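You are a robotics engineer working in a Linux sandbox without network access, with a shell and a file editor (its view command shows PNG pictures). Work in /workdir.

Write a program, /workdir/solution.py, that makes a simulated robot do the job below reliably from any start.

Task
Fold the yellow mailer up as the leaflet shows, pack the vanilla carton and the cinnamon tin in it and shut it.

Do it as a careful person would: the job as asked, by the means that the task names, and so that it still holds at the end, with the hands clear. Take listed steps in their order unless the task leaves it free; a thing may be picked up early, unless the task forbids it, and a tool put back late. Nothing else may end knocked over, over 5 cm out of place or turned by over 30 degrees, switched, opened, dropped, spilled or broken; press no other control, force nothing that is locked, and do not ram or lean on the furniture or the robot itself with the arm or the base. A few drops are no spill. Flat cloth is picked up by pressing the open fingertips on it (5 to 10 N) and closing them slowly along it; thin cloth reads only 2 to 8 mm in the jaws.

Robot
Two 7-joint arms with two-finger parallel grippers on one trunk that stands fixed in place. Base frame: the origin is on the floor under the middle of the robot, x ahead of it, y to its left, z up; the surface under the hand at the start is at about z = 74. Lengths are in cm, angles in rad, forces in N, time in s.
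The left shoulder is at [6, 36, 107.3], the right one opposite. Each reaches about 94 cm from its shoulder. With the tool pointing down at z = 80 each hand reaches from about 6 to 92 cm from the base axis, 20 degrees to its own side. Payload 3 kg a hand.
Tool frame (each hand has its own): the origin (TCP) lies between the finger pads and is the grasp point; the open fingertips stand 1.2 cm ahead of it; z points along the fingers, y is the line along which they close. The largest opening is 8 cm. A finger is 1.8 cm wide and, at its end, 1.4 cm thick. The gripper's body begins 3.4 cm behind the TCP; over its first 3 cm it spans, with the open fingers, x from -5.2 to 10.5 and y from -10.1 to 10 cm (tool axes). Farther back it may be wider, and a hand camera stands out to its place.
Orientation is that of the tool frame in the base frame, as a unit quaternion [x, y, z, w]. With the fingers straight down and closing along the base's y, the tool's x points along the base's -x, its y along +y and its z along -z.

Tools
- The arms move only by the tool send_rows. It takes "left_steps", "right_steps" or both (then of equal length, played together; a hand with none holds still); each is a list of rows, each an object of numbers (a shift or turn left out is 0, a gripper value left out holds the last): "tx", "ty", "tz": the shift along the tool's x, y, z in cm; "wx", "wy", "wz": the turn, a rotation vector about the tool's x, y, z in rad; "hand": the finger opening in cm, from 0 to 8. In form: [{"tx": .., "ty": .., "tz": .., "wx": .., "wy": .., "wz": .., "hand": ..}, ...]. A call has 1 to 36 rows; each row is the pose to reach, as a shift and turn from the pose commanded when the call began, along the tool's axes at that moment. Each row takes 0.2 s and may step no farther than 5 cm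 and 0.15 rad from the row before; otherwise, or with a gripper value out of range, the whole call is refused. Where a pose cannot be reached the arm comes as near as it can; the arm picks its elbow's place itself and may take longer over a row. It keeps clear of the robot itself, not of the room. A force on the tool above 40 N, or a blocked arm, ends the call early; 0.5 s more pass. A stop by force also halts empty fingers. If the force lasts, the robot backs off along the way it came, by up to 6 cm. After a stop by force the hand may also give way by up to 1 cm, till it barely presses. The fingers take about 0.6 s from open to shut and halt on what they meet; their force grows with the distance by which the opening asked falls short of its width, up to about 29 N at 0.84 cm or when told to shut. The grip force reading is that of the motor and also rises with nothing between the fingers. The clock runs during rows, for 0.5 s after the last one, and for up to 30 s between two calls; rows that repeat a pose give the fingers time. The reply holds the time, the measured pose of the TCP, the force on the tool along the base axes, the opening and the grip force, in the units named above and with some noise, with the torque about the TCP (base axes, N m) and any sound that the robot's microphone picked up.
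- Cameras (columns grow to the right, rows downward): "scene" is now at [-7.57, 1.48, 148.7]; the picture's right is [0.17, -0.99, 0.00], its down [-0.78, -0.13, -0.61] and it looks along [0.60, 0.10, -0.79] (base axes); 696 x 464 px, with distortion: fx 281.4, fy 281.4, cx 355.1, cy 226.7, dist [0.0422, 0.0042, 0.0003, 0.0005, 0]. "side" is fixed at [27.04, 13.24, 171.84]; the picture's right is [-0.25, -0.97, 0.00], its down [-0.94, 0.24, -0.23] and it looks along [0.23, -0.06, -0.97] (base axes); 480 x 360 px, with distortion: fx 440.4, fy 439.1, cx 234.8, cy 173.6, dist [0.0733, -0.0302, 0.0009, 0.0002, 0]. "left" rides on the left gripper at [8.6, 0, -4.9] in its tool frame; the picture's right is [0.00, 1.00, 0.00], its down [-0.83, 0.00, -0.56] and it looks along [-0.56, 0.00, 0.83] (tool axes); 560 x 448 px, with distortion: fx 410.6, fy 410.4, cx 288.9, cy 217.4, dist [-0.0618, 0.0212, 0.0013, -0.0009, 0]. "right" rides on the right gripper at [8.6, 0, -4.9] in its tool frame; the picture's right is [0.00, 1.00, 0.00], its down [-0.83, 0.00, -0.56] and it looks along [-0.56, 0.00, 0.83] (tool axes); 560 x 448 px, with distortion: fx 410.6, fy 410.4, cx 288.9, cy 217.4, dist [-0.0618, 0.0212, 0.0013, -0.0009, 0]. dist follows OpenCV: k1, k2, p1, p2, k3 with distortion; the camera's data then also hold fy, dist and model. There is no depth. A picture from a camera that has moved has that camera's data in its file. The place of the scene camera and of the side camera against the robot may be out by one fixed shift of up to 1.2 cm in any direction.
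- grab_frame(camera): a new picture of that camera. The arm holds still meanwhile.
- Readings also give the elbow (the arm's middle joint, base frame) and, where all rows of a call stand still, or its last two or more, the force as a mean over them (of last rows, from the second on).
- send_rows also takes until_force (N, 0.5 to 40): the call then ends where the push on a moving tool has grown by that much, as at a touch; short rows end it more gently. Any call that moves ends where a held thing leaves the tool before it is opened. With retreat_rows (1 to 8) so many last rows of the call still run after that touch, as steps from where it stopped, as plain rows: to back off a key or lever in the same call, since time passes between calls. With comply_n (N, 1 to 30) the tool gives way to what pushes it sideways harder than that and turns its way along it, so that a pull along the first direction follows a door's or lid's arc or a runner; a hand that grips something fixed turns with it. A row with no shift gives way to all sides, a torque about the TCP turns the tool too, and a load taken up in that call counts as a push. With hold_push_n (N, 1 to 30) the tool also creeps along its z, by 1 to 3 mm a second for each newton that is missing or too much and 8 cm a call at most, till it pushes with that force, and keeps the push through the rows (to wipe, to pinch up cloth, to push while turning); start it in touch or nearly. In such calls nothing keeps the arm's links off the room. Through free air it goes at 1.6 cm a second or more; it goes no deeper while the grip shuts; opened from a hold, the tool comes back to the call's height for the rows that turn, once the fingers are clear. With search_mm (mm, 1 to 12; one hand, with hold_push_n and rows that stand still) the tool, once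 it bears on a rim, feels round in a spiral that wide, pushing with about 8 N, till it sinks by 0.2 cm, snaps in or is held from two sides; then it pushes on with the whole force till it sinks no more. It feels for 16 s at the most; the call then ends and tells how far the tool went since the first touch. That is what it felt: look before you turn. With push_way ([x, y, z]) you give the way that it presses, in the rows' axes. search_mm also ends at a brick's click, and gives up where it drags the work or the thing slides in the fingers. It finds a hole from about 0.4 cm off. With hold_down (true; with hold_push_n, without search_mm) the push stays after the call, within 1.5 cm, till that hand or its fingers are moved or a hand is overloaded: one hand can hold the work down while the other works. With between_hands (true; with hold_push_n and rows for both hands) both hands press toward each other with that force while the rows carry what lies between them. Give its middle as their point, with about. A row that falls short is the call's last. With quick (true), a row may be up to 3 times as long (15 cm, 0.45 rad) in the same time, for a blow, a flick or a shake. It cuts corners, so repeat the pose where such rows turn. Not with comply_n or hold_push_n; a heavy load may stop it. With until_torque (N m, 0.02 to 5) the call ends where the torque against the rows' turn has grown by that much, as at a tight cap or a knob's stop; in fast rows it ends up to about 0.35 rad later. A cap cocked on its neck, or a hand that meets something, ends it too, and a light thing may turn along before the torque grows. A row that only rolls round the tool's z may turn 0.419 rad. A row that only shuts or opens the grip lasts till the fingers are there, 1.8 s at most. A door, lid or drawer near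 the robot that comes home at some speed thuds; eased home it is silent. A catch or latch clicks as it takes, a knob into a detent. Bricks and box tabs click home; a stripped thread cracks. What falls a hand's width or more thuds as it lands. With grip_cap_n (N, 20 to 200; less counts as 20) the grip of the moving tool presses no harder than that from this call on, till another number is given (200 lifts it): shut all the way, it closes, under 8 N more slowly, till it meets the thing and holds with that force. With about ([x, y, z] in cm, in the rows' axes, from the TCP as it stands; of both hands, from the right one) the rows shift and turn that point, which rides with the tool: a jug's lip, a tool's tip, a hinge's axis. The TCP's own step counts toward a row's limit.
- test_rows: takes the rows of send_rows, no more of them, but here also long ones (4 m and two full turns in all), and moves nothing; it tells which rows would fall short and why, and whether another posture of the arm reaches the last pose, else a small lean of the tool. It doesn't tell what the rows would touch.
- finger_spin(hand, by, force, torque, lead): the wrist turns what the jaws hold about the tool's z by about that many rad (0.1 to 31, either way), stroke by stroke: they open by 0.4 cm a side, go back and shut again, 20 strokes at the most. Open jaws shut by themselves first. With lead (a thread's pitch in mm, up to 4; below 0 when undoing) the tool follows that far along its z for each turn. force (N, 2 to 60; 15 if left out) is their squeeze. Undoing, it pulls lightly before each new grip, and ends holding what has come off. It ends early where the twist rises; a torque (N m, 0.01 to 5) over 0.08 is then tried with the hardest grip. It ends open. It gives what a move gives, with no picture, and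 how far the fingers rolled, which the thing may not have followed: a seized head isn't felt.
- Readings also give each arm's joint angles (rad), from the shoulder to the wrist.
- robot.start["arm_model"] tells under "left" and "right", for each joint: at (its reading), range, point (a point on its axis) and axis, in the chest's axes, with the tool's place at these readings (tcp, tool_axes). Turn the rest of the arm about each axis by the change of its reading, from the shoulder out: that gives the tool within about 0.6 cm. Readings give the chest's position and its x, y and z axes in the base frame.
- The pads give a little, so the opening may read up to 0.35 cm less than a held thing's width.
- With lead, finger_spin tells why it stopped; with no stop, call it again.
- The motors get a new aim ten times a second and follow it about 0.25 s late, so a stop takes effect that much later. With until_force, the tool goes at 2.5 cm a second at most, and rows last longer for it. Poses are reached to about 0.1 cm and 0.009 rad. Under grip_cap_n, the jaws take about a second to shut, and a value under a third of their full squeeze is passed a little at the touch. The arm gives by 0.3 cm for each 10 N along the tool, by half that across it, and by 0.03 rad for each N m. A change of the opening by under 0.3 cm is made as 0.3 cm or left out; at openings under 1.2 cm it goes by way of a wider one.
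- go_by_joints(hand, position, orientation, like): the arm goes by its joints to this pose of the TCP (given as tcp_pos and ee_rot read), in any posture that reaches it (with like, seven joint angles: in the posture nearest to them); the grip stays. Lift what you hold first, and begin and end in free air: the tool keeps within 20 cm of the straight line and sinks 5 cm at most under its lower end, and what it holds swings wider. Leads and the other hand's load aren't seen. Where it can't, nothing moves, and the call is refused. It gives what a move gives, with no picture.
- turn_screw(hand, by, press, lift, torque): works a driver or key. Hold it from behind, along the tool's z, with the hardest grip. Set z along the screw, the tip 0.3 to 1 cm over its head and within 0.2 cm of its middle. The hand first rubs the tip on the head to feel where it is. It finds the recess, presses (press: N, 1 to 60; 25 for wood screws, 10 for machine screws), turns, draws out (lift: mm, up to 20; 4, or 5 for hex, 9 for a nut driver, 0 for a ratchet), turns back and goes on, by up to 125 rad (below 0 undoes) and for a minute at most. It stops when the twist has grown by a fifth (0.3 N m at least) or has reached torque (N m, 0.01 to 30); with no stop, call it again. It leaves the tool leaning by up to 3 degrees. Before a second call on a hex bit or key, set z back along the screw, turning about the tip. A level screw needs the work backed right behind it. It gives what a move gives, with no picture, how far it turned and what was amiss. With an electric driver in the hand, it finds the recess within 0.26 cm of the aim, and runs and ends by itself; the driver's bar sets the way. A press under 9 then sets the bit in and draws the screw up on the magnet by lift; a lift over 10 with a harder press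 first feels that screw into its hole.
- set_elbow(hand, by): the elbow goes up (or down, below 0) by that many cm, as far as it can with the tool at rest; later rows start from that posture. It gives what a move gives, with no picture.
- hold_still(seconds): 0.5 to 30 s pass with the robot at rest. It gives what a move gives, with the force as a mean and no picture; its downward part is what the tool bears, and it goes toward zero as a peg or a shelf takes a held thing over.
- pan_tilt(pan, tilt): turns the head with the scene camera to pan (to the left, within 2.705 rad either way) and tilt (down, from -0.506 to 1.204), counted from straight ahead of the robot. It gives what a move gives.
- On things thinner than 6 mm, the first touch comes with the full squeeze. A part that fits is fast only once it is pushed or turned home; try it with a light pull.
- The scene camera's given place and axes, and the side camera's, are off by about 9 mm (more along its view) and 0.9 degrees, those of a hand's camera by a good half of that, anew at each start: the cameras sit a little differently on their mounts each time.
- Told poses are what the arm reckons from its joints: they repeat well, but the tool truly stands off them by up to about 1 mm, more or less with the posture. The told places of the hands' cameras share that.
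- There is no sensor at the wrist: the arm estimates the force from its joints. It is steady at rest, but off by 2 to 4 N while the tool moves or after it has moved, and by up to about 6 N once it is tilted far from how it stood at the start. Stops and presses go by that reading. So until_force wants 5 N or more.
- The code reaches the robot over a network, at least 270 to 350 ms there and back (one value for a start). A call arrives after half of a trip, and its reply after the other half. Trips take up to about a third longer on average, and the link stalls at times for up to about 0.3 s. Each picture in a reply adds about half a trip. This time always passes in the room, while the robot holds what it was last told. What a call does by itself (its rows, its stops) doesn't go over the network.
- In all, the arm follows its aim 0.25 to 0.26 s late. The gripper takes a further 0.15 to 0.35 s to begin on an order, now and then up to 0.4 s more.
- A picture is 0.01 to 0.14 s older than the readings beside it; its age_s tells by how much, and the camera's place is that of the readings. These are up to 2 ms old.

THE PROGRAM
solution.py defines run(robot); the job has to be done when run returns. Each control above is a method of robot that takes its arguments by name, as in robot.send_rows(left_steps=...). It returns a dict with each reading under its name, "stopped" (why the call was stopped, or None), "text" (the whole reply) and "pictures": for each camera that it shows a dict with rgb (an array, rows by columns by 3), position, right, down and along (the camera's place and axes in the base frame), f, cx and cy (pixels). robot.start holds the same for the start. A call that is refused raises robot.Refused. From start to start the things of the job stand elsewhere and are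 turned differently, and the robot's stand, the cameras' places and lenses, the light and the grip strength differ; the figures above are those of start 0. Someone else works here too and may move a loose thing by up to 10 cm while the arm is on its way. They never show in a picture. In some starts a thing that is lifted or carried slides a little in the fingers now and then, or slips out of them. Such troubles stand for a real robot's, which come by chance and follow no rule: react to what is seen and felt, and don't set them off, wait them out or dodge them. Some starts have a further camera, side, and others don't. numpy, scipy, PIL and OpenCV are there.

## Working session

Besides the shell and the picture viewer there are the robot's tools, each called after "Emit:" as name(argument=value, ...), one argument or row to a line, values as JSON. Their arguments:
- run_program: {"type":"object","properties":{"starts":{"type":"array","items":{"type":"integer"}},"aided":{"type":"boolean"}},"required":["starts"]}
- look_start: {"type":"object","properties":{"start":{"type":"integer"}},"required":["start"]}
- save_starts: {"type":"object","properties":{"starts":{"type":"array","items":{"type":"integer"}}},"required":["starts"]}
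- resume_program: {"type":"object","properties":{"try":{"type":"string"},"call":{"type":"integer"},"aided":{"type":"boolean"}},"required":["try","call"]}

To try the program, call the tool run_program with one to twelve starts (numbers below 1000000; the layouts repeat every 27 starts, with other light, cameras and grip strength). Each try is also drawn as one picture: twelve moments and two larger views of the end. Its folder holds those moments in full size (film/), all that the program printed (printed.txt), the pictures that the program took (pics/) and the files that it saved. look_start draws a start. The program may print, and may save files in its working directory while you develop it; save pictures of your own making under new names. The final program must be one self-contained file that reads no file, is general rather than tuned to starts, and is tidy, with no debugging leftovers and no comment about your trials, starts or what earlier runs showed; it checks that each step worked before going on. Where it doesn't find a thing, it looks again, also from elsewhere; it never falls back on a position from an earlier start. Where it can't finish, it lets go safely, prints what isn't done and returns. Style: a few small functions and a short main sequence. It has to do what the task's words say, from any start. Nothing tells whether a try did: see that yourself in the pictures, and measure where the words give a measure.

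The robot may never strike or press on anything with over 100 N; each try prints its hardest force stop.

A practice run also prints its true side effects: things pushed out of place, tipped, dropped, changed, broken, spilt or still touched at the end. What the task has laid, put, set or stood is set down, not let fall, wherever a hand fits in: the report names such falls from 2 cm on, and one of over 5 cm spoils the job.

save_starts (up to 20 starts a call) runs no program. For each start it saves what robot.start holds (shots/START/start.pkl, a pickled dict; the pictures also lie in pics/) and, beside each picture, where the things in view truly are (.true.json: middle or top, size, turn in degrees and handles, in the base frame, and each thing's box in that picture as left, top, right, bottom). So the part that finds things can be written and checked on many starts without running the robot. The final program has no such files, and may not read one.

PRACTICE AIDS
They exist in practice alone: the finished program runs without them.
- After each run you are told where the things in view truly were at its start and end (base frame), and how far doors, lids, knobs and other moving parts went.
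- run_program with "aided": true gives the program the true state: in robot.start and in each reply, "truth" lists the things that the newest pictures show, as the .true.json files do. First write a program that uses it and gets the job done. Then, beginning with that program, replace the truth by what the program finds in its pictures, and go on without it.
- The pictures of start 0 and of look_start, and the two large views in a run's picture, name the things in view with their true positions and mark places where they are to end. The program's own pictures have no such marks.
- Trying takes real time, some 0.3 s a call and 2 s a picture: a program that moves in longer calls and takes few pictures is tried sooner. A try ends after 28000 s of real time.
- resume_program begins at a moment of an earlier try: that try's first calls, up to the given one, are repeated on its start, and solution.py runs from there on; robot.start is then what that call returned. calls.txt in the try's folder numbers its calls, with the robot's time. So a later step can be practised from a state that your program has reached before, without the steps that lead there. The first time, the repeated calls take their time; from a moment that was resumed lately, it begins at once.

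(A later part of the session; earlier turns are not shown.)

```bash
cd /workdir; cat dev/base.py dev/fold.py
```

```text
"""Folds the yellow mailer, packs the vanilla carton and the cinnamon tin, and shuts it.

Lengths are in cm and angles in degrees. The mailer's frame has its origin on the table under the middle of the
mailer's floor, with x along the front wall and y toward the lid. "Blank" is the mailer while it lies flat.
A `side` (LEFT or RIGHT) names a hand as well as the sign of x in that frame.
"""
import re
from collections import namedtuple
from contextlib import suppress
from itertools import product, takewhile

import cv2
import numpy as np
from scipy.ndimage import minimum_filter1d
from scipy.optimize import differential_evolution, least_squares
from scipy.spatial.transform import Rotation as Rot

# ---------------------------------------------------------------- Geometry and arm moves

LEFT, RIGHT = -1, 1
NAME = {LEFT: "left", RIGHT: "right"}
TIP, FINGER = 1.2, 1.4  # the fingertips' lead over the TCP, and their thickness
REST_POSTURE = [-1.42, 0.7, 1.48, 2.15, -0.8, 1.08, 0.47]  # joint angles in rad, with the elbow out
EDGE_POSTURE = [-0.9, 1.05, 1.85, 2.4, -1.05, 1.28, 0.05]  # for work at the table's front edge


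def sin(degrees):
    return np.sin(np.radians(degrees))


def cos(degrees):
    return np.cos(np.radians(degrees))


def unit(v):
    return np.asarray(v, float) / np.linalg.norm(v)


def turn(axis, degrees):
    return Rot.from_rotvec(unit(axis) * np.radians(degrees)).as_matrix()


def sweep(a, b, step=5.0):
    """Evenly spaced values after a, up to and including b."""
    return np.linspace(a, b, int(np.ceil(abs(b - a) / step)) + 1)[1:]


def wrap(degrees):
    return (degrees + 180) % 360 - 180


class GiveUp(Exception):
    """The job cannot go on."""


def require(condition, what):
    if not condition:
        raise GiveUp(what)


class Frame:
    """A place and a set of axes in the base frame."""

    def __init__(self, origin, axes):
        self.origin, self.axes = np.asarray(origin, float), axes

    @classmethod
    def flat(cls, x, y, z, yaw):
        return cls((x, y, z), turn((0, 0, 1), yaw))

    @property
    def yaw(self):
        return np.degrees(np.arctan2(self.axes[1, 0], self.axes[0, 0]))

    def out(self, points):
        return np.asarray(points, float) @ self.axes.T + self.origin

    def into(self, points):
        return (np.asarray(points, float) - self.origin) @ self.axes

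    def near(self, other, distance, degrees):
        return np.linalg.norm(self.origin - other.origin) < distance and abs(wrap(self.yaw - other.yaw)) < degrees

    def shifted(self, shift):
        return Frame(self.out(shift), self.axes)

    def turned(self, point, axis, degrees):
        spin = turn(axis, degrees)
        return Frame(self.out(point - spin @ point), self.axes @ spin)

    def pose(self, side, tip, along=(0, 0, -1), camera=(1, 0, 0), grip=None):
        """Tool pose from the fingertips' place, the fingers' way and the camera's side, mirrored for LEFT."""
        mirror = np.array([side, 1, 1])
        z = unit(mirror * along)
        x = unit(mirror * camera - z * (z @ (mirror * camera)))
        return self.out(mirror * tip - TIP * z), self.axes @ np.stack([x, np.cross(z, x), z], 1), grip


def rest_pose(side, camera=(0, -1, 0)):
    return Frame.flat(0, 0, 0, -90).pose(side, (40, 60, 96), camera=camera)


class Arms:
    """Moves the hands through lists of poses and keeps track of what they were last told."""

    def __init__(self, robot):
        self.robot, self.reply, self.clicks = robot, robot.start, 0
        self.level = {side: np.zeros(3) for side in NAME}  # each arm's own error, learnt by touch
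        self.aim = {side: self.pose(side) for side in NAME}

    def read(self, side, what):
        return np.array(self.reply[f"{NAME[side]}_{what}"], float)

    def pose(self, side):
        return self.read(side, "tcp_pos") - self.level[side], Rot.from_quat(self.read(side, "ee_rot")).as_matrix()

    def _dense(self, ways, step):
        """Short rows through the poses, with both hands keeping in step."""
        rows = {side: [(*self.aim[side], None)] for side in ways}
        for k in range(max(map(len, ways.values()))):
            legs, length = {}, 1
            for side, poses in ways.items():
                (p0, r0, _), (p, r, grip) = rows[side][-1], poses[min(k, len(poses) - 1)]
                spin = Rot.from_matrix(r0.T @ r).as_rotvec()
                legs[side] = p0, r0, p - p0, spin, grip
                length = max(length, np.linalg.norm(p - p0) / step, np.linalg.norm(spin) / 0.14)
            for side, (p0, r0, shift, spin, grip) in legs.items():
                rows[side] += [(p0 + shift * t, r0 @ Rot.from_rotvec(spin * t).as_matrix(), grip)
                               for t in sweep(0, 1, 1 / (length - 1e-6))]
        return {side: way[1:] for side, way in rows.items()}

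    def _row(self, side, p, r, grip):
        p0, r0 = self.aim[side]
        values = [*(r0.T @ (p - p0)), *Rot.from_matrix(r0.T @ r).as_rotvec()]
        row = dict(zip(("tx", "ty", "tz", "wx", "wy", "wz"), map(float, values)))
        return row if grip is None else dict(row, hand=float(grip))

    def _send(self, ways, options):
        steps = {NAME[side] + "_steps": [self._row(side, *row) for row in rows] for side, rows in ways.items()}
        self.reply = self.robot.send_rows(**steps, **options)
        self.clicks += self.reply["text"].count("click")
        if self.reply["stopped"] or "out of reach" in self.reply["text"]: print('  !', self.reply['t'], [self.reply[h + '_joint angles'] for h in NAME.values()] if 'body' in self.reply['text'] else '', [l[:150] for l in self.reply['text'].split('\n') if 'stopped' in l or 'reach' in l])  # DEV
        [print('  ~', self.reply['t'], l[:150]) for l in self.reply['text'].split('\n') if re.search('click|sound|thud|crack|heard', l)]  # DEV
        if self.reply["stopped"] or "out of reach" in self.reply["text"]:
            self.aim = {side: self.pose(side) for side in NAME}
        else:
            self.aim.update({side: rows[-1][:2] for side, rows in ways.items()})
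        return re.search(r"stopped in row (\d+)(.*)", self.reply["text"])

    def move(self, ways, step=3.0, patience=4, holder=None, **options):
        """Plays the poses of one or both hands, going on gently after a stop.

        Tells if they were ended early: by until_force, or because the holder has lost its pinch."""
        ways = self._dense(ways, step)
        for first in range(0, max(map(len, ways.values())), 36):
            idle = {side: [(*self.aim[side], None)] for side in NAME if side not in ways}
            stop = self._send({side: rows[first:first + 36] for side, rows in ways.items()}, options)
            if stop and ("as was asked" in stop[2] or holder and not self.pinches(holder)):
                return True
            if stop:
                harmless = "left the tool" in stop[2]
                patience -= 1 if harmless or "robot's body" in stop[2] else 3
                require(patience >= 0, "a hand is blocked")
                rest = {side: rows[first + max(int(stop[1]) - 2, 0):] for side, rows in ways.items()}
                return self.move(rest | idle, 4.9 if harmless else 1.0, patience, holder, **options)
        return False

    def shift(self, side, by, step=3.0, **options):
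        p, r = self.aim[side]
        return self.move({side: [(p + by, r, None)]}, step, **options)

    def grip(self, side, opening, **options):
        self.move({side: [(*self.aim[side], opening)] * 3}, **options)
        return float(self.read(side, "gripper_width"))

    def resting(self, side):
        return np.linalg.norm(self.aim[side][0] - rest_pose(side)[0]) < 1

    def pinches(self, side):
        """Whether the jaws are shut on one layer of card."""
        return 0.15 < self.read(side, "gripper_width") < 0.42

    def touch(self, side, height):
        """Presses the fingertips lightly on a surface of known height below them, to learn the arm's error in z."""
        p, r = self.aim[side]
        self.move({side: [(np.r_[p[:2], height + TIP + 0.3], r, 0)]}, step=4)
        self.shift(side, (0, 0, -0.52), step=0.06)
        error = self.pose(side)[0][2] - TIP - height
        print('touch', side, round(error, 2))  # DEV
        if -0.16 < error < 0.4:
            self.level[side] += (0, 0, error)
            self.aim[side] = self.aim[side][0] - (0, 0, error), r
        self.move({side: [(p, r, None)]}, step=4)

    def swing(self, side, pose, posture):
        """Goes through free air to a pose, with the arm as near to this posture as it can be."""
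        for _ in range(5):
            try:
                self.reply = self.robot.go_by_joints(
                    hand=NAME[side], position=(pose[0] + self.level[side]).tolist(),
                    orientation=Rot.from_matrix(pose[1]).as_quat().tolist(), like=posture)
                self.aim[side] = pose[:2]
                return
            except self.robot.Refused:
                self.shift(side, (0, 0, 3))
        raise GiveUp(f"the {NAME[side]} arm finds no way to its posture")

    def rest(self, *sides):
        self.move({side: [rest_pose(side)] for side in sides}, step=4.5)
        for side in sides:
            self.swing(side, rest_pose(side), REST_POSTURE)
# ---------------------------------------------------------------- Folding

HOLD_X, HOLD_R = 6.0, 3.3  # the usual pinch on the front wall: along it, and from its crease
SLANT = 60  # the least angle of the front wall at which open jaws fit round it


def wall_pose(box, side, angle=90.0, floor=0.0, r=HOLD_R, grip=None, x=HOLD_X, lean=0):
    """Pinch of the front wall, standing at `angle` to the table while the floor is raised about its back crease."""
    out = np.array([0, -cos(angle), sin(angle)])
    crease = np.array([x, HALF_DEPTH - 2 * HALF_DEPTH * cos(floor), MID + 2 * HALF_DEPTH * sin(floor)])
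    return box.pose(side, crease + r * out, -cos(lean) * out - (sin(lean), 0, 0), (1, 0, 0), grip)


def flank_pose(box, side, tip, pitch, opening):
    """The fingers point at the box from its side, pitched down by this much, and close along its y."""
    return box.pose(side, tip, (-cos(pitch), 0, -sin(pitch)), (0, 0, 1), opening)


def side_pose(box, side, y=-8.0, z=14.0, grip=6):
    """Beside the box and clear of all its flaps."""
    return flank_pose(box, side, (24, y, z), 25, grip)


def pin_pose(box, y, z):
    return box.pose(RIGHT, (10.2, y, z), camera=(0, 1, 0), grip=8)


def pin(arms, box, y, depth):
    """The right hand's open fingertips hold the blank down, the harder the deeper they are sent."""
    arms.move({RIGHT: [pin_pose(box, y, 9), pin_pose(box, y, 0.7)]})
    arms.move({RIGHT: [pin_pose(box, y, CARD - depth)]}, step=0.12)


def take_front_wall(arms, eyes, box):
    """The lower finger lifts the front wall, which overhangs the table, until the jaws can shut on it."""
    along, across = np.array([0, cos(SLANT), -sin(SLANT)]), np.array([0, sin(SLANT), cos(SLANT)])

    def lifting(angle, depth, gap, opening):
        rim = np.array([HOLD_X, -HALF_DEPTH - HEIGHT * cos(angle), MID + HEIGHT * sin(angle)])
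        return box.pose(LEFT, rim + depth * along + (opening / 2 - gap) * across, along, (1, 0, 0), opening)
    p, r, _ = ready = lifting(0, -2.5, 0.7, 8)
    way_in = [wall_pose(box.shifted((8, 0, 16)), LEFT), (p + box.axes @ (8, 0, 0), r, 8), ready]
    arms.swing(LEFT, way_in[0], EDGE_POSTURE)
    arms.move({LEFT: way_in[1:]})
    arms.move({RIGHT: [rest_pose(RIGHT, (1, 0, 0)), pin_pose(box, -2, 16)]})
    pin(arms, box, -2, 0.75); DBG('pinned', box)
    if still_there(eyes, box):
        arms.move({LEFT: [lifting(0, 0, 0.7, 8), lifting(0, 2.8, 0.5, 8)]}, step=1.5); DBG('under')
        arms.move({LEFT: [lifting(a, 2.3, np.interp(a, (0, 40), (-0.1, 0.1)), 8 - a / 10)
                          for a in sweep(0, SLANT, 4)]}); DBG('near', box)
        arms.move({LEFT: [lifting(SLANT, HEIGHT - HOLD_R, 0.1, 2), wall_pose(box, LEFT, SLANT, grip=0)]})
        arms.grip(LEFT, 0); DBG('shut', box)
    if arms.pinches(LEFT):
        arms.move({RIGHT: [pin_pose(box, -2, 9)]})
        return True
    arms.grip(LEFT, 8)
    arms.move({LEFT: [lifting(SLANT, -3, 4, 8)]}, step=1.5)
    arms.move({RIGHT: [pin_pose(box, -2, 16), rest_pose(RIGHT, (1, 0, 0))]})
    arms.move({LEFT: way_in[:1]})
    arms.rest(LEFT, RIGHT)
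    return False


def guide(arms, side, poses, **options):
    """Moves the pinched mailer; tells whether it got there and is still in the jaws."""
    return not arms.move({side: poses}, holder=side, **options) and arms.pinches(side)


def land(arms, side, poses):
    """Brings the pinched mailer down on the table; one that has slid in the jaws comes to bear hard on it."""
    landed = guide(arms, side, poses, until_force=20)
    print('   land', landed, arms.read(side, 'contact_force'), (arms.pose(side)[0] - poses[-1][0]).round(2))  # DEV
    return landed and arms.read(side, "contact_force")[2] < 15


def roll_back_wall(arms, lie, box):
    """Pins the lid and rolls the floor over it, which folds the back crease; tells whether the pinch held."""
    def wall(f):
        return np.interp(f, (0, 60, 110, 150), (90, 100, 112, 128))
    _, angle, floor = lie
    way_out = [pin_pose(box, 24, 6), box.pose(RIGHT, (33, 22, 20), camera=(1, 1, 0)), rest_pose(RIGHT, (1, -1, 0))]
    if lie.box is not box:
        arms.move({LEFT: [wall_pose(frame.shifted((0, 0, 0.3)), LEFT, angle, floor) for frame in (lie.box, box)]}, 1.5)
        arms.move({RIGHT: way_out[:0:-1]})
    pin(arms, box, 24, 0.4)
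    held = guide(arms, LEFT, [wall_pose(box, LEFT, a, floor) for a in sweep(angle, wall(floor))]); DBG('up', box)
    for ends in ((floor, 100), (100, 143), (143, 90)):
        held = held and guide(arms, LEFT, [wall_pose(box, LEFT, wall(f), f) for f in sweep(*ends)]); DBG('rolled')
    arms.move({RIGHT: way_out})
    arms.rest(RIGHT)
    return held


def set_down(arms, side, hold, lie, place):
    """Stands the pinched mailer on its floor at `place`, front wall upright; tells whether the pinch held."""
    def pose(box, lift, angle=90, floor=0):
        return wall_pose(box.shifted((0, 0, lift)), side, angle, floor, **hold)
    box, angle, floor = lie
    if floor:
        rolling = [pose(place, 0.3, np.interp(f, (0, 45), (80, 45)), f) for f in sweep(50, 0)]
        way, last = [pose(box, 2, angle, floor), pose(place, 3, 45, 55), *rolling[:-3]], rolling[-3:]
    else:
        way, last = [pose(box, 0.3, angle), pose(box, 0.3, max(angle, 80)), pose(place, 0.3, max(angle, 80))], []
    done = guide(arms, side, way) and land(arms, side, [*last, pose(place, 0.3), pose(place, 0.15), pose(place, 0)])
    DBG('down', place)  # DEV
    return done


def fold_ear(arms, box, side, back):
    """Sweeps an ear round its crease with a finger from the side, until it lies almost flat on its wall."""
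    way, opening, behind, end = (-1, 0, -5.6, -0.6) if back else (1, 6, -3.0, 1.1)

    def finger(u, v, z=4.0):
        middle = v + 1.4 if back else v - opening / 2
        return flank_pose(box, side, (EAR_X + u, way * (middle - HALF_DEPTH), z), 19, opening)
    arms.move({side: [finger(9, behind, 9), finger(7, behind), finger(3.2, behind)]}); DBG('ear0')
    arms.move({side: [finger(3.0, -2), finger(1.5, 1.3 if back else 2)]}, step=1); DBG('ear1')
    arms.move({side: [finger(-3.0, 1.3 if back else 2), finger(-3.2, end)]}, step=1); DBG('ear2')
    arms.move({side: [finger(-3.0, 1.5), finger(2, 1.5), finger(7, 1.5)]}, step=1); DBG('ear3')


def fold_ears(arms, box, side, *ears):
    arms.move({side: [side_pose(box, side)]})
    for ear in ears:
        fold_ear(arms, box, side, back=ear == "back")
    arms.move({side: [side_pose(box, side, 0)]})
    arms.rest(side)


def hand_over(arms, box, side, hold):
    """The hand of this side takes the front wall, and the other lets go."""
    over = dict(hold, r=9)
    arms.move({side: [wall_pose(box.shifted((10 * side, -3, 8)), side, grip=3, **over),
                      wall_pose(box, side, **over), wall_pose(box, side, **hold)]}, step=2)
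    arms.grip(side, 0); DBG('both')
    require(arms.pinches(side), "the front wall could not be handed over")
    arms.grip(-side, 3)
    p, r = arms.aim[-side]
    arms.move({-side: [(p + (0, 0, 6), r, None), (p + box.axes @ (-10 * side, -3, 14), r, None)]})
    arms.rest(-side); DBG('handed', box)


def tip_outer_wall(arms, box, side, hold):
    """Rolls the box onto this side's outer wall and back, which leaves that wall raised; tells if the pinch held."""
    def way(start, end):
        crease = np.array([side * HALF_WIDTH, 0, MID])
        return [wall_pose(box.turned(crease, (0, side, 0), a), -side, **hold) for a in sweep(start, end, 2.5)]
    done = guide(arms, -side, way(0, 55)) and guide(arms, -side, way(55, 10)) and land(arms, -side, way(10, 0))
    DBG('back', box)  # DEV
    return done


def raise_outer_wall(arms, box, side):
    """Closed fingers go under the tipped side wall and push it up, which leaves it standing at a slant."""
    def finger(r, angle, pitch=35):
        return flank_pose(box, side, (HALF_WIDTH + r * cos(angle), -1, 0.5 + r * sin(angle)), pitch, 0)
    way = [finger(np.interp(a, (5, 40, 65, 85), (11, 9.5, 8, 5)), a, np.interp(a, (65, 85), (35, 20)))
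           for a in sweep(0, 85)]
    arms.move({side: [side_pose(box, side, -1, grip=0), finger(16, 12), finger(14.5, 4)]}, step=2)
    arms.move({side: way}); DBG('raised')
    arms.move({side: [finger(9, 35, 20), finger(16, 25), side_pose(box, side, -1, 16, 0)]}); DBG('slant')


def roll_inner_wall(arms, box, side):
    """One finger keeps the outer wall upright while the other rolls the inner wall over and down.

    The jaws shut as they rise, so that the wall's two tabs slide along the floor; the palm then presses them home."""
    clicks = arms.clicks

    def clamp(x, z, tilt, opening):
        middle = (x - opening / 2 * cos(tilt), -0.6, z + opening / 2 * sin(tilt))
        return box.pose(side, middle, (-sin(tilt), 0, -cos(tilt)), (0, -1, 0), opening)

    def jaws(z, opening):
        return *clamp(9.2, z, 0, 1.5)[:2], opening
    arms.move({side: [clamp(28, 14, 50, 0), clamp(24, 6, 50, 0), clamp(19, 5.5, 50, 0)]}); DBG('behind')
    arms.move({side: [clamp(14.5, 5.0, 52, 6), clamp(9.2, 5.0, 52, 6)]}, step=1); DBG('45')
    arms.move({side: [clamp(9.1, 4.8, t, np.interp(t, (20, 52), (4.5, 6))) for t in sweep(52, 20)]}); DBG('90')
    arms.move({side: [clamp(9.1, 2.6, 0, 4.3)]}, step=1); DBG('135')
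    arms.move({side: [clamp(9.35, 2.9, -10, 4.3)] + [clamp(9.35, 2.7, -10, w) for w in sweep(4.3, 1.9, 0.3)]}); DBG('170')
    for squeeze in (0.8, 0.7, 0.6, 0.7, 0.5, 0.3):
        arms.move({side: [jaws(2.4, 1.9)] * 3}, step=0.5)
        arms.move({side: [jaws(3.3, squeeze)] * 2}, step=0.1); DBG('squeezed')
        if arms.read(side, "gripper_width") < 1.04:
            arms.move({side: [jaws(1.0, None)] * 2}, step=0.15); DBG('pressed')
        if arms.clicks >= clicks + 2:
            break
    arms.grip(side, 3)
    arms.move({side: [clamp(10.25, 1.8, -4, 3), clamp(10.25, 1.0, -4, 3)]}, step=0.3); DBG('seated')
    arms.move({side: [clamp(10.25, 2.5, -4, 3), clamp(10, 9, 0, 3), clamp(20, 16, 0, 3)]})
    arms.rest(side); DBG('out', box)
    require(arms.clicks >= clicks + 2, f"the tabs of the {NAME[side]} wall did not click into their slots")


def trap_back_wall(arms, box, side, hold):
    """This side's hand pushes the back wall upright, and the holder's body comes down on the far back ear."""
    def finger(x, y, z=4.7):
        return flank_pose(box, side, (x, y + 4 + FINGER, z), 19, 8)

    def holder(angle):
        return wall_pose(box.shifted((0, 0, np.interp(angle, (90, 93.3), (0, -0.4)))), -side, **dict(hold, angle=angle))
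    arms.move({side: [side_pose(box, side, 8, grip=8), finger(18, 10, 9), finger(12, 10), finger(7.3, 10)]}); DBG('behind')
    arms.move({side: [finger(7.3, HALF_DEPTH + MID + 0.2)]}, step=0.7); DBG('pushed')
    arms.move({-side: [holder(a) for a in sweep(hold["angle"], 93.3, 1)]}); DBG('trapped')
    arms.move({side: [finger(7.3, 8), finger(14, 8), finger(20, 8, 10), side_pose(box, side, 0, 16)]}); DBG('left')


def crease_wing(arms, box, side):
    """A finger sweeps the lid's wing round, and the jaws press it flat on the lid."""
    def finger(u, v, opening=7.0):
        return flank_pose(box, side, (WING_X + u, HALF_DEPTH - v + opening / 2, 11.5), 10, opening)
    arms.move({side: [side_pose(box, side, 8, 16), finger(8, -3.2), finger(3.6, -3.2)]}); DBG('wing0')
    arms.move({side: [finger(3.4, -2), finger(1.5, 2), finger(-3.0, 2.2), finger(-3.2, 2.0, 2.3)]}, step=1); DBG('wing2')
    arms.move({side: [finger(-3.2, w - 0.2, w) for w in sweep(2.3, 0.6, 0.3)] + [finger(-3.2, 0.1, 0)] * 4}); DBG('wing3')
    folded = 0.5 < arms.read(side, "gripper_width") < 1.1
    arms.move({side: [finger(-3.2, 2.2, 3.2)] * 3 + [finger(2, 2.2, 3.2), finger(8, 2.2, 3.2)]}, step=1); DBG('wing4')
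    arms.rest(side)
    require(folded, f"the lid's {NAME[side]} wing was not folded")


def take_hold(arms, box, side, hold):
    """The open jaws come down astride the front wall, clear of the lid and of what is packed, and pinch it."""
    near, over = box.shifted((0, -2.8, 0)), dict(hold, r=7)
    way_in = (18 * side, 0, 10), (8 * side, -5.6, 6), (0, -5.6, 1)
    arms.move({side: [wall_pose(box.shifted(shift), side, grip=8, **over) for shift in way_in] +
                     [wall_pose(near, side, **over), wall_pose(near, side, **hold)]}, step=2)
    arms.move({side: [wall_pose(box, side, **hold)]}, step=1); DBG('around', box)
    arms.grip(side, 1.3)
    arms.grip(side, 0); DBG('taken', box)
    require(arms.pinches(side), "the front wall could not be gripped")


def let_go(arms, box, side):
    """Opens the pinch and draws the hand out toward the robot."""
    arms.grip(side, 2); DBG('open')
    arms.grip(side, 8); DBG('wide', box)
    p, r = arms.aim[side]
    arms.move({side: [(p + box.axes @ (0, -2.8, 0) - back * r[:, 2], r, 8) for back in (0, 4)]}, step=0.7); DBG('up', box)
    p, r = arms.aim[side]
    way_out = (0, -2.8, 1), (8 * side, -2.8, 6), (18 * side, 3, 10)
    arms.move({side: [(p + box.axes @ shift, r, None) for shift in way_out]})
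    arms.rest(side)


def lid_point(lid, tuck=0.0, along=0.0, out=MID):
    """A point beyond the tuck's crease, with the lid leaning forward and the tuck folded by these angles."""
    legs = (LID_LENGTH, lid), (along, lid + tuck), (out, lid + tuck - 90)
    return (0, HALF_DEPTH, MID + HEIGHT) + sum(length * np.array([0, -sin(a), cos(a)]) for length, a in legs)


def astride(box, side, front, tilt, opening, x=0.0):
    """Jaws across the lid, given by the inner edge of the front fingertip."""
    middle = np.array(front) + (x, opening / 2 * cos(tilt), opening / 2 * sin(tilt))
    return box.pose(side, middle, (0, sin(tilt), -cos(tilt)), (1, 0, 0), opening)


def on_tuck(box, side, lid, tuck, r, tilt, opening, x=0.0):
    """The front fingertip lies against the outside of the tuck flap, r from its crease."""
    middle = lid_point(lid, tuck, r, MID + FINGER / 2 * abs(cos(lid + tuck - tilt)))
    return astride(box, side, middle + FINGER / 2 * np.array([0, cos(tilt), sin(tilt)]), tilt, opening, x)


def crease_tuck(arms, box, side):
    """A finger sweeps the tuck flap forward while the lid leans on the other hand."""
    def finger(lid, tuck, r=None):
        return on_tuck(box, side, lid, tuck, r or np.interp(tuck, (0, 70), (2.8, 3.6)), -25, 6, 3)
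    over = astride(box, side, (0, 8, 28), -10, 4, 16)
    arms.move({side: [over, finger(-8, 0, 9), finger(-8, 0)]}); DBG('tuck0')
    arms.move({side: [finger(a, 0) for a in sweep(-8, 10, 3)] + [finger(10, t) for t in sweep(0, 100, 7)]}); DBG('tuck2')
    arms.move({side: [finger(t / 10, t) for t in sweep(100, 40, 12)] + [finger(0, 0, 9), over]}); DBG('tuck3')
    arms.rest(side)


def press_pose(box, side, lift):
    """Both fingertips on top of a side wall, clear of the lid's way."""
    return flank_pose(box, side, (8.1, -1, 7.12 + lift), 10, 6)


def hold_down(arms, box, side):
    arms.move({side: [side_pose(box, side, 0), press_pose(box.shifted((3 * side, 0, 0)), side, 1.5),
                      press_pose(box, side, 0.4)]})
    arms.move({side: [press_pose(box, side, -0.7)]}, step=0.1); DBG('press')


def lid_push(box, side, lid, opening=7.5):
    """The back fingertip lies on the middle of the lid, with the front one clear of the box."""
    back = lid_point(lid, 0, -5.0)
    return astride(box, side, back - opening * np.array([0, cos(16), sin(16)]), 16, opening)


def insert_tuck(arms, box, side):
    """One finger keeps the tuck folded while the other brings the lid down, until the tuck is behind the front wall."""
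    folded = 114

    def finger(tuck, r=3.7):
        return on_tuck(box, side, np.interp(tuck, (40, folded), (0, 15)), tuck, r, -20, 4.2)

    def clamp(lid):
        front, back = lid_point(lid, folded, 3.5), lid_point(lid, 0, -np.interp(lid, (15, 55), (3.7, 5.0)))
        _, y, z = back - front
        return astride(box, side, front, np.degrees(np.arctan2(z, y)), np.hypot(y, z))
    arms.move({side: [astride(box, side, (0, 6, 28), -10, 4.5, 16), finger(10, 9), finger(20)]}); DBG('shut0')
    arms.move({side: [finger(t) for t in sweep(20, folded, 6)]}); DBG('shut1')
    arms.move({side: [clamp(a) for a in sweep(15, 40, 3)]}); DBG('shut2')
    arms.move({side: [clamp(a) for a in sweep(40, 56, 3)]}); DBG('shut3')
    arms.move({side: [clamp(a) for a in sweep(56, 67, 2)]}); DBG('shut4')
    arms.move({side: [lid_push(box, side, 67, w) for w in sweep(5.2, 7.5, 0.3)]}); DBG('shut5')


def shut_lid(arms, box, side):
    """Starts the tuck behind the front wall while the other hand holds the box down, then pushes the lid home."""
    hold_down(arms, box, -side)
    insert_tuck(arms, box, side)
    arms.move({-side: [press_pose(box, -side, 1), side_pose(box, -side, 0)]}, step=1.5); DBG('off')
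    arms.move({side: [lid_push(box, side, a) for a in sweep(67, 95, 2)]}); DBG('shut6')
    arms.shift(side, (0, 0, 8)); DBG('shut7')
```

```bash
cd /workdir; cat dev/main.py dev/dbg.py dev/x12.py
```

```text
# ---------------------------------------------------------------- Taking the mailer anew after a slip

def regain(arms, eyes, near, side, hold):
    """Lets go of a mailer that has slipped, finds it and pinches its front wall anew; returns how it lies.

    While the left hand holds it, the front wall still springs back; later a side wall keeps that upright."""
    slack = SLANT if side == LEFT else 90
    if arms.pinches(side) and arms.aim[side][0][2] < TABLE_Z + 8:
        eased = dict(hold, angle=slack, lean=hold.get("lean", 0) - 15)
        arms.move({side: [wall_pose(near.shifted((0, 0, 0.7)), side, **eased)]}, step=1, until_force=15); DBG('eased', near)
    let_go(arms, near, side); DBG('lost', near)
    if side == LEFT:
        lie = find_lie(arms, eyes, near)
        arms.swing(LEFT, wall_pose(lie.box.shifted((8, 0, 22)), LEFT), EDGE_POSTURE)
    else:
        lie = Lie(find_box(arms, eyes, near), 90, 0)
    lie = lie._replace(angle=max(lie.angle, slack))
    take_hold(arms, lie.box, side, dict(hold, angle=lie.angle, floor=lie.floor))
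    return lie


def despite_slips(arms, eyes, side, hold, place, step, lie=None):
    """Does a step that lifts the mailer and ends at `place`, and begins it again whenever the mailer slips."""
    for _ in range(4):
        if step(lie):
            return
        lie = regain(arms, eyes, place, side, hold)
    raise GiveUp("the mailer keeps slipping in the jaws")


def tip(arms, eyes, box, side, hold):
    """Gets this side's outer wall off the table while the other side's hand holds the mailer."""
    def step(lie):
        return (not lie or set_down(arms, -side, hold, lie, box)) and tip_outer_wall(arms, box, side, hold)
    despite_slips(arms, eyes, -side, hold, box, step)


# ---------------------------------------------------------------- Packing

FORWARD = 0.9  # items are gripped this far in front of their middle, so that the hand passes the lid's wing


def carry(arms, side, hold, place):
    arms.move({side: [wall_pose(place, side, **hold)]}, step=1.5)


def move_box(arms, side, box, place):
    hold = dict(x=5.5, lean=20, r=3)
    take_hold(arms, box, side, hold)
    carry(arms, side, hold, place)
    let_go(arms, place, side)


def fetch_back(arms, eyes, table, box, item):
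    """Draws the box aside from an item that lies close to it, lays the item away, and puts the box back."""
    aside = box.shifted((-14 * item.side, 0, 0))
    move_box(arms, -item.side, box, aside)
    stow(arms, eyes, table, item, [box], aside); DBG('fetched')
    move_box(arms, -item.side, find_box(arms, eyes, aside), box)
    return find_box(arms, eyes, box)


def take_up(arms, eyes, table, box, item):
    """Grips the item as packing needs it, after laying it anew if it lies awkwardly; returns the grip's frame."""
    for _ in range(6):
        frame, _, plain = choose_grip(table, item, find_item(arms, eyes, table, item, box))
        frame = frame.shifted((0, -FORWARD, 0))
        p, r, _ = item_pose(frame)
        if room(box, np.vstack([HAND_CORNERS, HAND_CORNERS / 2]) @ r.T + p, 12.8) < 1.2:
            arms.rest(item.side)
            box = fetch_back(arms, eyes, table, box, item)
        elif not plain:
            stow(arms, eyes, table, item, [box], box)
        elif pick(arms, item, frame):
            return frame
        else:
            release(arms, item)
    raise GiveUp(f"the {item.name} could not be picked up")


def put_in(arms, box, item, frame):
    """Carries the held item low round the lid's wing and over the side wall; tells whether it was set down inside."""
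    side = item.side

    def at(x, lift, tilt=0):
        return item_pose(box.shifted((x * side, 0.3 - FORWARD, CARD)), lift, tilt=-tilt * side)
    x, y, _ = box.into(frame.origin)
    wide = box.shifted((side * max(side * x, 24.5), y, 0))
    arms.move({side: [item_pose(frame, 2), item_pose(Frame(wide.origin, frame.axes), 2), item_pose(wide, 2),
                      at(24.5, 1.7), at(13.5, 7.5), at(3.1, 7.5, 6), at(3.1, 2.8, 6)]})
    if holds(arms, item):
        arms.move({side: [at(3.1, 0.45, 6)]}, step=0.4, until_force=10); DBG('lowered')
    set_down = holds(arms, item) and arms.pose(side)[0][2] < at(3.1, 1.3)[0][2]
    arms.grip(side, arms.read(side, "gripper_width") + 1, grip_cap_n=200)
    arms.move({side: [at(3.1, 8, 6), at(24, 14)]})
    arms.rest(side); DBG('packed')
    return set_down


def pack(arms, eyes, table, box, item):
    """Goes on until the item lies in the box; returns where the box stands."""
    for _ in range(4):
        frame = take_up(arms, eyes, table, box, item)
        box = find_box(arms, eyes, box)
        set_down = put_in(arms, box, item, frame)
        box = find_box(arms, eyes, box)
        if set_down:
            return box
        if seen_inside(eyes.look(), box, item):
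            print(f"The {item.name} slipped out of the jaws and fell into the box.")
            return box
        box = fetch_back(arms, eyes, table, box, item)
    raise GiveUp(f"the {item.name} could not be packed")


# ---------------------------------------------------------------- The job

def work_place(table, space):
    """A place for the box at which the table is clear for this far to its right."""
    y = max(-2, table.right + space)
    return Frame.flat(min(max(table.front + 11, 50), depth(table, 20) - 24.5), y, TABLE_Z, min(y - 88, -85))


def fold_long_walls(arms, eyes, table, place):
    """Raises the front and back walls; the left hand ends holding the mailer by its front wall at `place`."""
    for _ in range(3):
        blank = bring_to_edge(arms, eyes, table)
        if take_front_wall(arms, eyes, blank):
            break
    require(arms.pinches(LEFT), "the front wall could not be lifted")
    despite_slips(arms, eyes, LEFT, {}, blank, lambda lie: roll_back_wall(arms, lie, blank), Lie(blank, SLANT, 0))
    despite_slips(arms, eyes, LEFT, {}, place, lambda lie: set_down(arms, LEFT, {}, lie, place), Lie(blank, 100, 90))


def fold_right_side(arms, eyes, place, middle):
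    """Folds the right ears in and locks the right wall over them; the left back ear is needed to hold the back wall."""
    fold_ears(arms, place, RIGHT, "front", "back"); DBG('ears', place)
    carry(arms, LEFT, {}, middle)
    tip(arms, eyes, middle, RIGHT, {})
    hold = dict(lean=20)
    hand_over(arms, middle, RIGHT, hold)
    arms.move({RIGHT: [wall_pose(middle, RIGHT, a, **hold) for a in sweep(90, 60)]})
    fold_ears(arms, middle, LEFT, "back")
    arms.move({RIGHT: [wall_pose(middle, RIGHT, a, **hold) for a in sweep(60, 85)]}); DBG('ear', middle)
    hold = dict(angle=85, x=7.4, r=1.4, lean=8)
    hand_over(arms, middle, LEFT, hold)
    carry(arms, LEFT, hold, place)
    trap_back_wall(arms, place, RIGHT, hold)
    raise_outer_wall(arms, place, RIGHT)
    roll_inner_wall(arms, place, RIGHT)
    hold = dict(hold, angle=90)
    arms.move({LEFT: [wall_pose(place, LEFT, **hold)]}, step=0.2)
    carry(arms, LEFT, hold, middle)


def fold_left_side(arms, eyes, middle, place):
    """Folds the last ear in, locks the left wall, and leaves the open box standing at `place`."""
    hold = dict(lean=20, x=5.5)
    hand_over(arms, middle, RIGHT, hold)
    fold_ears(arms, middle, LEFT, "front")
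    tip(arms, eyes, middle, LEFT, hold)
    raise_outer_wall(arms, middle, LEFT)
    roll_inner_wall(arms, middle, LEFT)
    carry(arms, RIGHT, hold, place)
    let_go(arms, place, RIGHT); DBG('tray', place); SHOT('tray', 'scene')


def fold(arms, eyes, table):
    """Folds the mailer into an open box, and returns where that stands."""
    middle, wide, place = (work_place(table, space) for space in (0, 43, 39))
    fold_long_walls(arms, eyes, table, wide)
    fold_right_side(arms, eyes, wide, middle)
    fold_left_side(arms, eyes, middle, place)
    return place


def shut(arms, eyes, box, place):
    """Creases the lid's wings and tuck flap while the other hand holds the box in its place, and shuts the lid."""
    SHOT('packed', 'scene')  # DEV
    for side, hold in ((RIGHT, dict(x=5, lean=28, r=3.1)), (LEFT, dict(x=4, lean=-12, r=3))):
        take_hold(arms, box, side, hold)
        carry(arms, side, hold, place)
        crease_wing(arms, place, -side)
        if side == RIGHT:
            crease_tuck(arms, place, LEFT)
        let_go(arms, place, side); SHOT('wing%d' % side, 'scene')
        box = find_box(arms, eyes, place)
    shut_lid(arms, box, LEFT)
    arms.rest(LEFT, RIGHT); DBG('end'); SHOT('end', 'scene')
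    require(any(looks_shut(view, box) for view in views_of(arms, eyes, box.origin)), "the lid is not seen to be shut")


def stand_clear(arms):
    """Sets down whatever is held, opens both hands and lifts them off the work."""
    for side in NAME:
        if arms.read(side, "gripper_force") > 5 and arms.read(side, "gripper_width") > 0.15:
            arms.shift(side, (0, 0, TABLE_Z + GRIP_HEIGHT + TIP - arms.aim[side][0][2]), step=0.4, until_force=8)
        arms.grip(side, 8, grip_cap_n=200)
        p, r = arms.aim[side]
        if p[2] < TABLE_Z + 21:
            arms.move({side: [(p - 6 * r[:, 2] + (0, 0, up), r, None) for up in (0, 12)]}, step=1, until_force=15)


def run(robot):
    arms, eyes = Arms(robot), Eyes(robot)
    global ARMS, CAMS; ARMS = arms; CAMS = list(robot.start['pictures'])  # DEV
    left_to_do = ["fold the mailer", "pack the vanilla carton", "pack the cinnamon tin", "shut the mailer"]
    try:
        arms.rest(LEFT, RIGHT)
        table = survey(arms, eyes); SAVE('table', table); SAVE('errors', eyes.errors); SAVE('level', arms.level)
        box = place = fold(arms, eyes, table)
        left_to_do.pop(0)
        for item in (CARTON, TIN):
            box = pack(arms, eyes, table, box, item)
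            left_to_do.pop(0)
        shut(arms, eyes, box, place)
        print("Done: the mailer is folded, packed and shut.")
    except (GiveUp, robot.Refused) as reason:
        print(f"Not done: {', '.join(left_to_do)} ({reason}).")
        with suppress(GiveUp, robot.Refused):
            stand_clear(arms)
import pickle
ARMS=None; POS={}; LAST={}; LOG=open('log.txt','w'); NCALL=[0]
SKIP=set('tuck0 tuck3 shut2 shut3 shut5 shut7 135 under 100 90 air ear0 ear1 ear3 behind slant wing0 wing2 shut0 open 45 caged tipped both left ear2 wing4 wide around off wings ear'.split())
def print(*a):
    t=' '.join(map(str,a)); LOG.write(t+'\n'); LOG.flush()
    if t.startswith(('Not done','Done','The ')): __import__('builtins').print(t)
NEAR={}
def FINE():
    T=ARMS.robot.start.get('truth',[]); T=T if isinstance(T,list) else T['things']
    return any(t['name']=='grater housing' and t['centre'][1]>-35 for t in T)
def SAVE(name,x): pickle.dump(x.__dict__ if hasattr(x,'__dict__') else x,open(name+'.pkl','wb'))
def DBG(tag,want=None):
    q=ARMS.reply
    if (tag in SKIP and not FINE()) or 'truth' not in ARMS.robot.start: return
    r=ARMS.robot.grab_frame(camera='side' if 'side' in CAMS else 'scene'); T=r['truth']; T=T if isinstance(T,list) else T['things']
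    m=[t for t in T if t['name']=='yellow mailer']; a={''.join(w[0] for w in t['name'].split()[2:]):t['now'] for t in T if 'now' in t and 'mailer' in t['name']}
    a={k:v for k,v in sorted(a.items()) if abs(v-LAST.get(k,0))>(0.6 if k in ('bw','fw','rwt','lwt') and v>65 else 3)}; LAST.update(a); ch=' '.join(f'{k}={v if k in ("bw","fw") else round(v)}' for k,v in a.items())
    f=lambda h:'%s %s'%(','.join('%d'%round(v) for v in q[h+'_contact_force']),q[h+'_gripper_width'])
    if m and want is not None: p='err %.2f %.2f yaw %.1f'%(*want.into(m[0]['centre'])[:2],wrap(m[0]['yaw']-want.yaw))
    else: p='%.1f %.1f %.1f y%.0f t%.0f'%(*m[0]['centre'],m[0]['yaw'],m[0]['tilt']) if m else ''
    it=''
    for t in T:
        if t['name'] in ('grater housing','shredding drum','yellow dish','grater base','grater column'):
            k=(*t['centre'],t['yaw'])
            if NEAR.setdefault(t['name'],k)!=k: it+=' NUDGE %s %s'%(t['name'],k); NEAR[t['name']]=k
    for t in T:
        if t['name'] not in ('yellow mailer',) and 'centre' in t and 'now' not in t:
            c=np.array(t['centre'])
            if t['name'] in POS and np.linalg.norm(c-POS[t['name']])>0.8: it+=' [%s %.1f %.1f %.1f y%.0f t%.0f]'%(t['name'][:7],*c,t['yaw'],t.get('tilt',0))
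            if t['name'] not in POS or np.linalg.norm(c-POS[t['name']])>0.8: POS[t['name']]=c
    print('%.0f'%q['t'],tag,p,ch,'L',f('left'),'R',f('right'),it)
def SHOT(name,cam):
    if 'truth' not in ARMS.robot.start: return
    r=ARMS.robot.grab_frame(camera=cam); p=r['pictures'][cam]; p['truth']=r.get('truth'); pickle.dump(p,open(name+'.pkl','wb'))
def ANG(tag,*keys):
    a={}
    for cam in CAMS_ORDER():
        T=ARMS.robot.grab_frame(camera=cam)['truth']; T=T if isinstance(T,list) else T['things']
        a.update({''.join(w[0] for w in t['name'].split()[2:]):t['now'] for t in T if 'now' in t and 'mailer' in t['name']})
        if all(k in a for k in keys): break
    f=lambda h:'%s %s'%(','.join('%d'%round(v) for v in ARMS.read(h,'contact_force')),ARMS.read(h,'gripper_width'))
    print(tag,*[f'{k}={a.get(k)}' for k in keys],'L',f(LEFT),'R',f(RIGHT))
def CAMS_ORDER(): return [c for c in ('side','scene') if c in CAMS or c=='scene']
def BEGIN(robot,side=True):
    global ARMS,CAMS; ARMS=Arms(robot); CAMS=['side']*side; robot.start.setdefault('truth',[]); return ARMS,Eyes(robot)
def TABLE(run):
    t=Table.__new__(Table); t.__dict__.update(pickle.load(open(f'/workdir/runs/{run}/table.pkl','rb'))); return t
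NPIC=[0]
def KEEP(views,near,eyes):
    T=[]
    if 'truth' in ARMS.robot.start:
        for cam in CAMS_ORDER():
            t=ARMS.robot.grab_frame(camera=cam)['truth']; T+=t if isinstance(t,list) else t['things']
    NPIC[0]+=1; pickle.dump(dict(views=[(v.picture,v.error) for v in views],near=(near.origin,near.axes),truth=T),open('lie%d.pkl'%NPIC[0],'wb'))
# stand-in slips (jaws loosened by the test harness) to exercise the recovery; true state for the pose
import sys
SKIP-= {'around'}
RNG=None; STAGE=[None]; TODO={}
_find=find_lie
def find_lie(arms,eyes,near):
    lie=_find(arms,eyes,near)
    if 'truth' in ARMS.robot.start:
        d={t['name']:t for t in pickle.load(open('lie%d.pkl'%NPIC[0],'rb'))['truth']}
        p,r,_=wall_pose(lie.box,LEFT,lie.angle,lie.floor,r=2.95-TIP,x=0); w=d.get('yellow mailer front wall')
        print('   lie',near.into(lie.box.origin)[:2].round(1),'a %.0f f %.0f'%lie[1:],'true f',d['yellow mailer']['tilt'],'fw',w and w['now'],'yawerr %.1f'%wrap(lie.box.yaw-d['yellow mailer']['yaw']),'x,n,deep',w and ((w['centre']-p)@r).round(2))
    return lie
_guide=guide; COUNT={}
def guide(arms,side,poses,**o):
    who=sys._getframe(1).f_code.co_name; key=who+NAME[side][0]; n=COUNT[key]=COUNT.get(key,-1)+1
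    plan=TODO.get(key)
    if not plan or plan[0]!=n: return _guide(arms,side,poses,**o)
    STAGE[0]=key; k=max(1,min(len(poses)-1,int(plan[1]*len(poses)))); print('STAND-IN',key,plan,k,len(poses))
    if not _guide(arms,side,poses[:k],**o): return False
    p,r=arms.aim[side]
    if plan[2]=='out':
        arms.grip(side,0.7); arms.shift(side,-3.2*r[:,2],step=1.5); arms.grip(side,0)
        if not arms.pinches(side): return False
    else:
        arms.move({side:[(p,r,0.6),(p,r,0.6),(p,r,0)]},patience=9); arms.grip(side,0); print('   width',arms.read(side,'gripper_width')); DBG('slid')
        if not arms.pinches(side): return False
    return _guide(arms,side,poses[k:],**o)
_run=run
def run(robot):
    g=np.random.default_rng(int(abs(robot.start['left_tcp_pos'][0]*1e4+robot.start['right_tcp_pos'][1]*1e2)))
    kind=lambda:str(g.choice(['out','out','out','slide']))
    TODO.update(roll_back_walll=(int(g.integers(1,4)),0.4+0.6*g.random(),kind()),set_downl=(0,g.random(),kind()),tip_outer_walll=(int(g.integers(0,2)),0.25+0.5*g.random(),kind()),tip_outer_wallr=(int(g.integers(0,2)),0.25+0.5*g.random(),kind()))
    _run(robot)
if STOP_AFTER_FOLD:=True:
    def pack(*a): raise GiveUp('fold only')
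```

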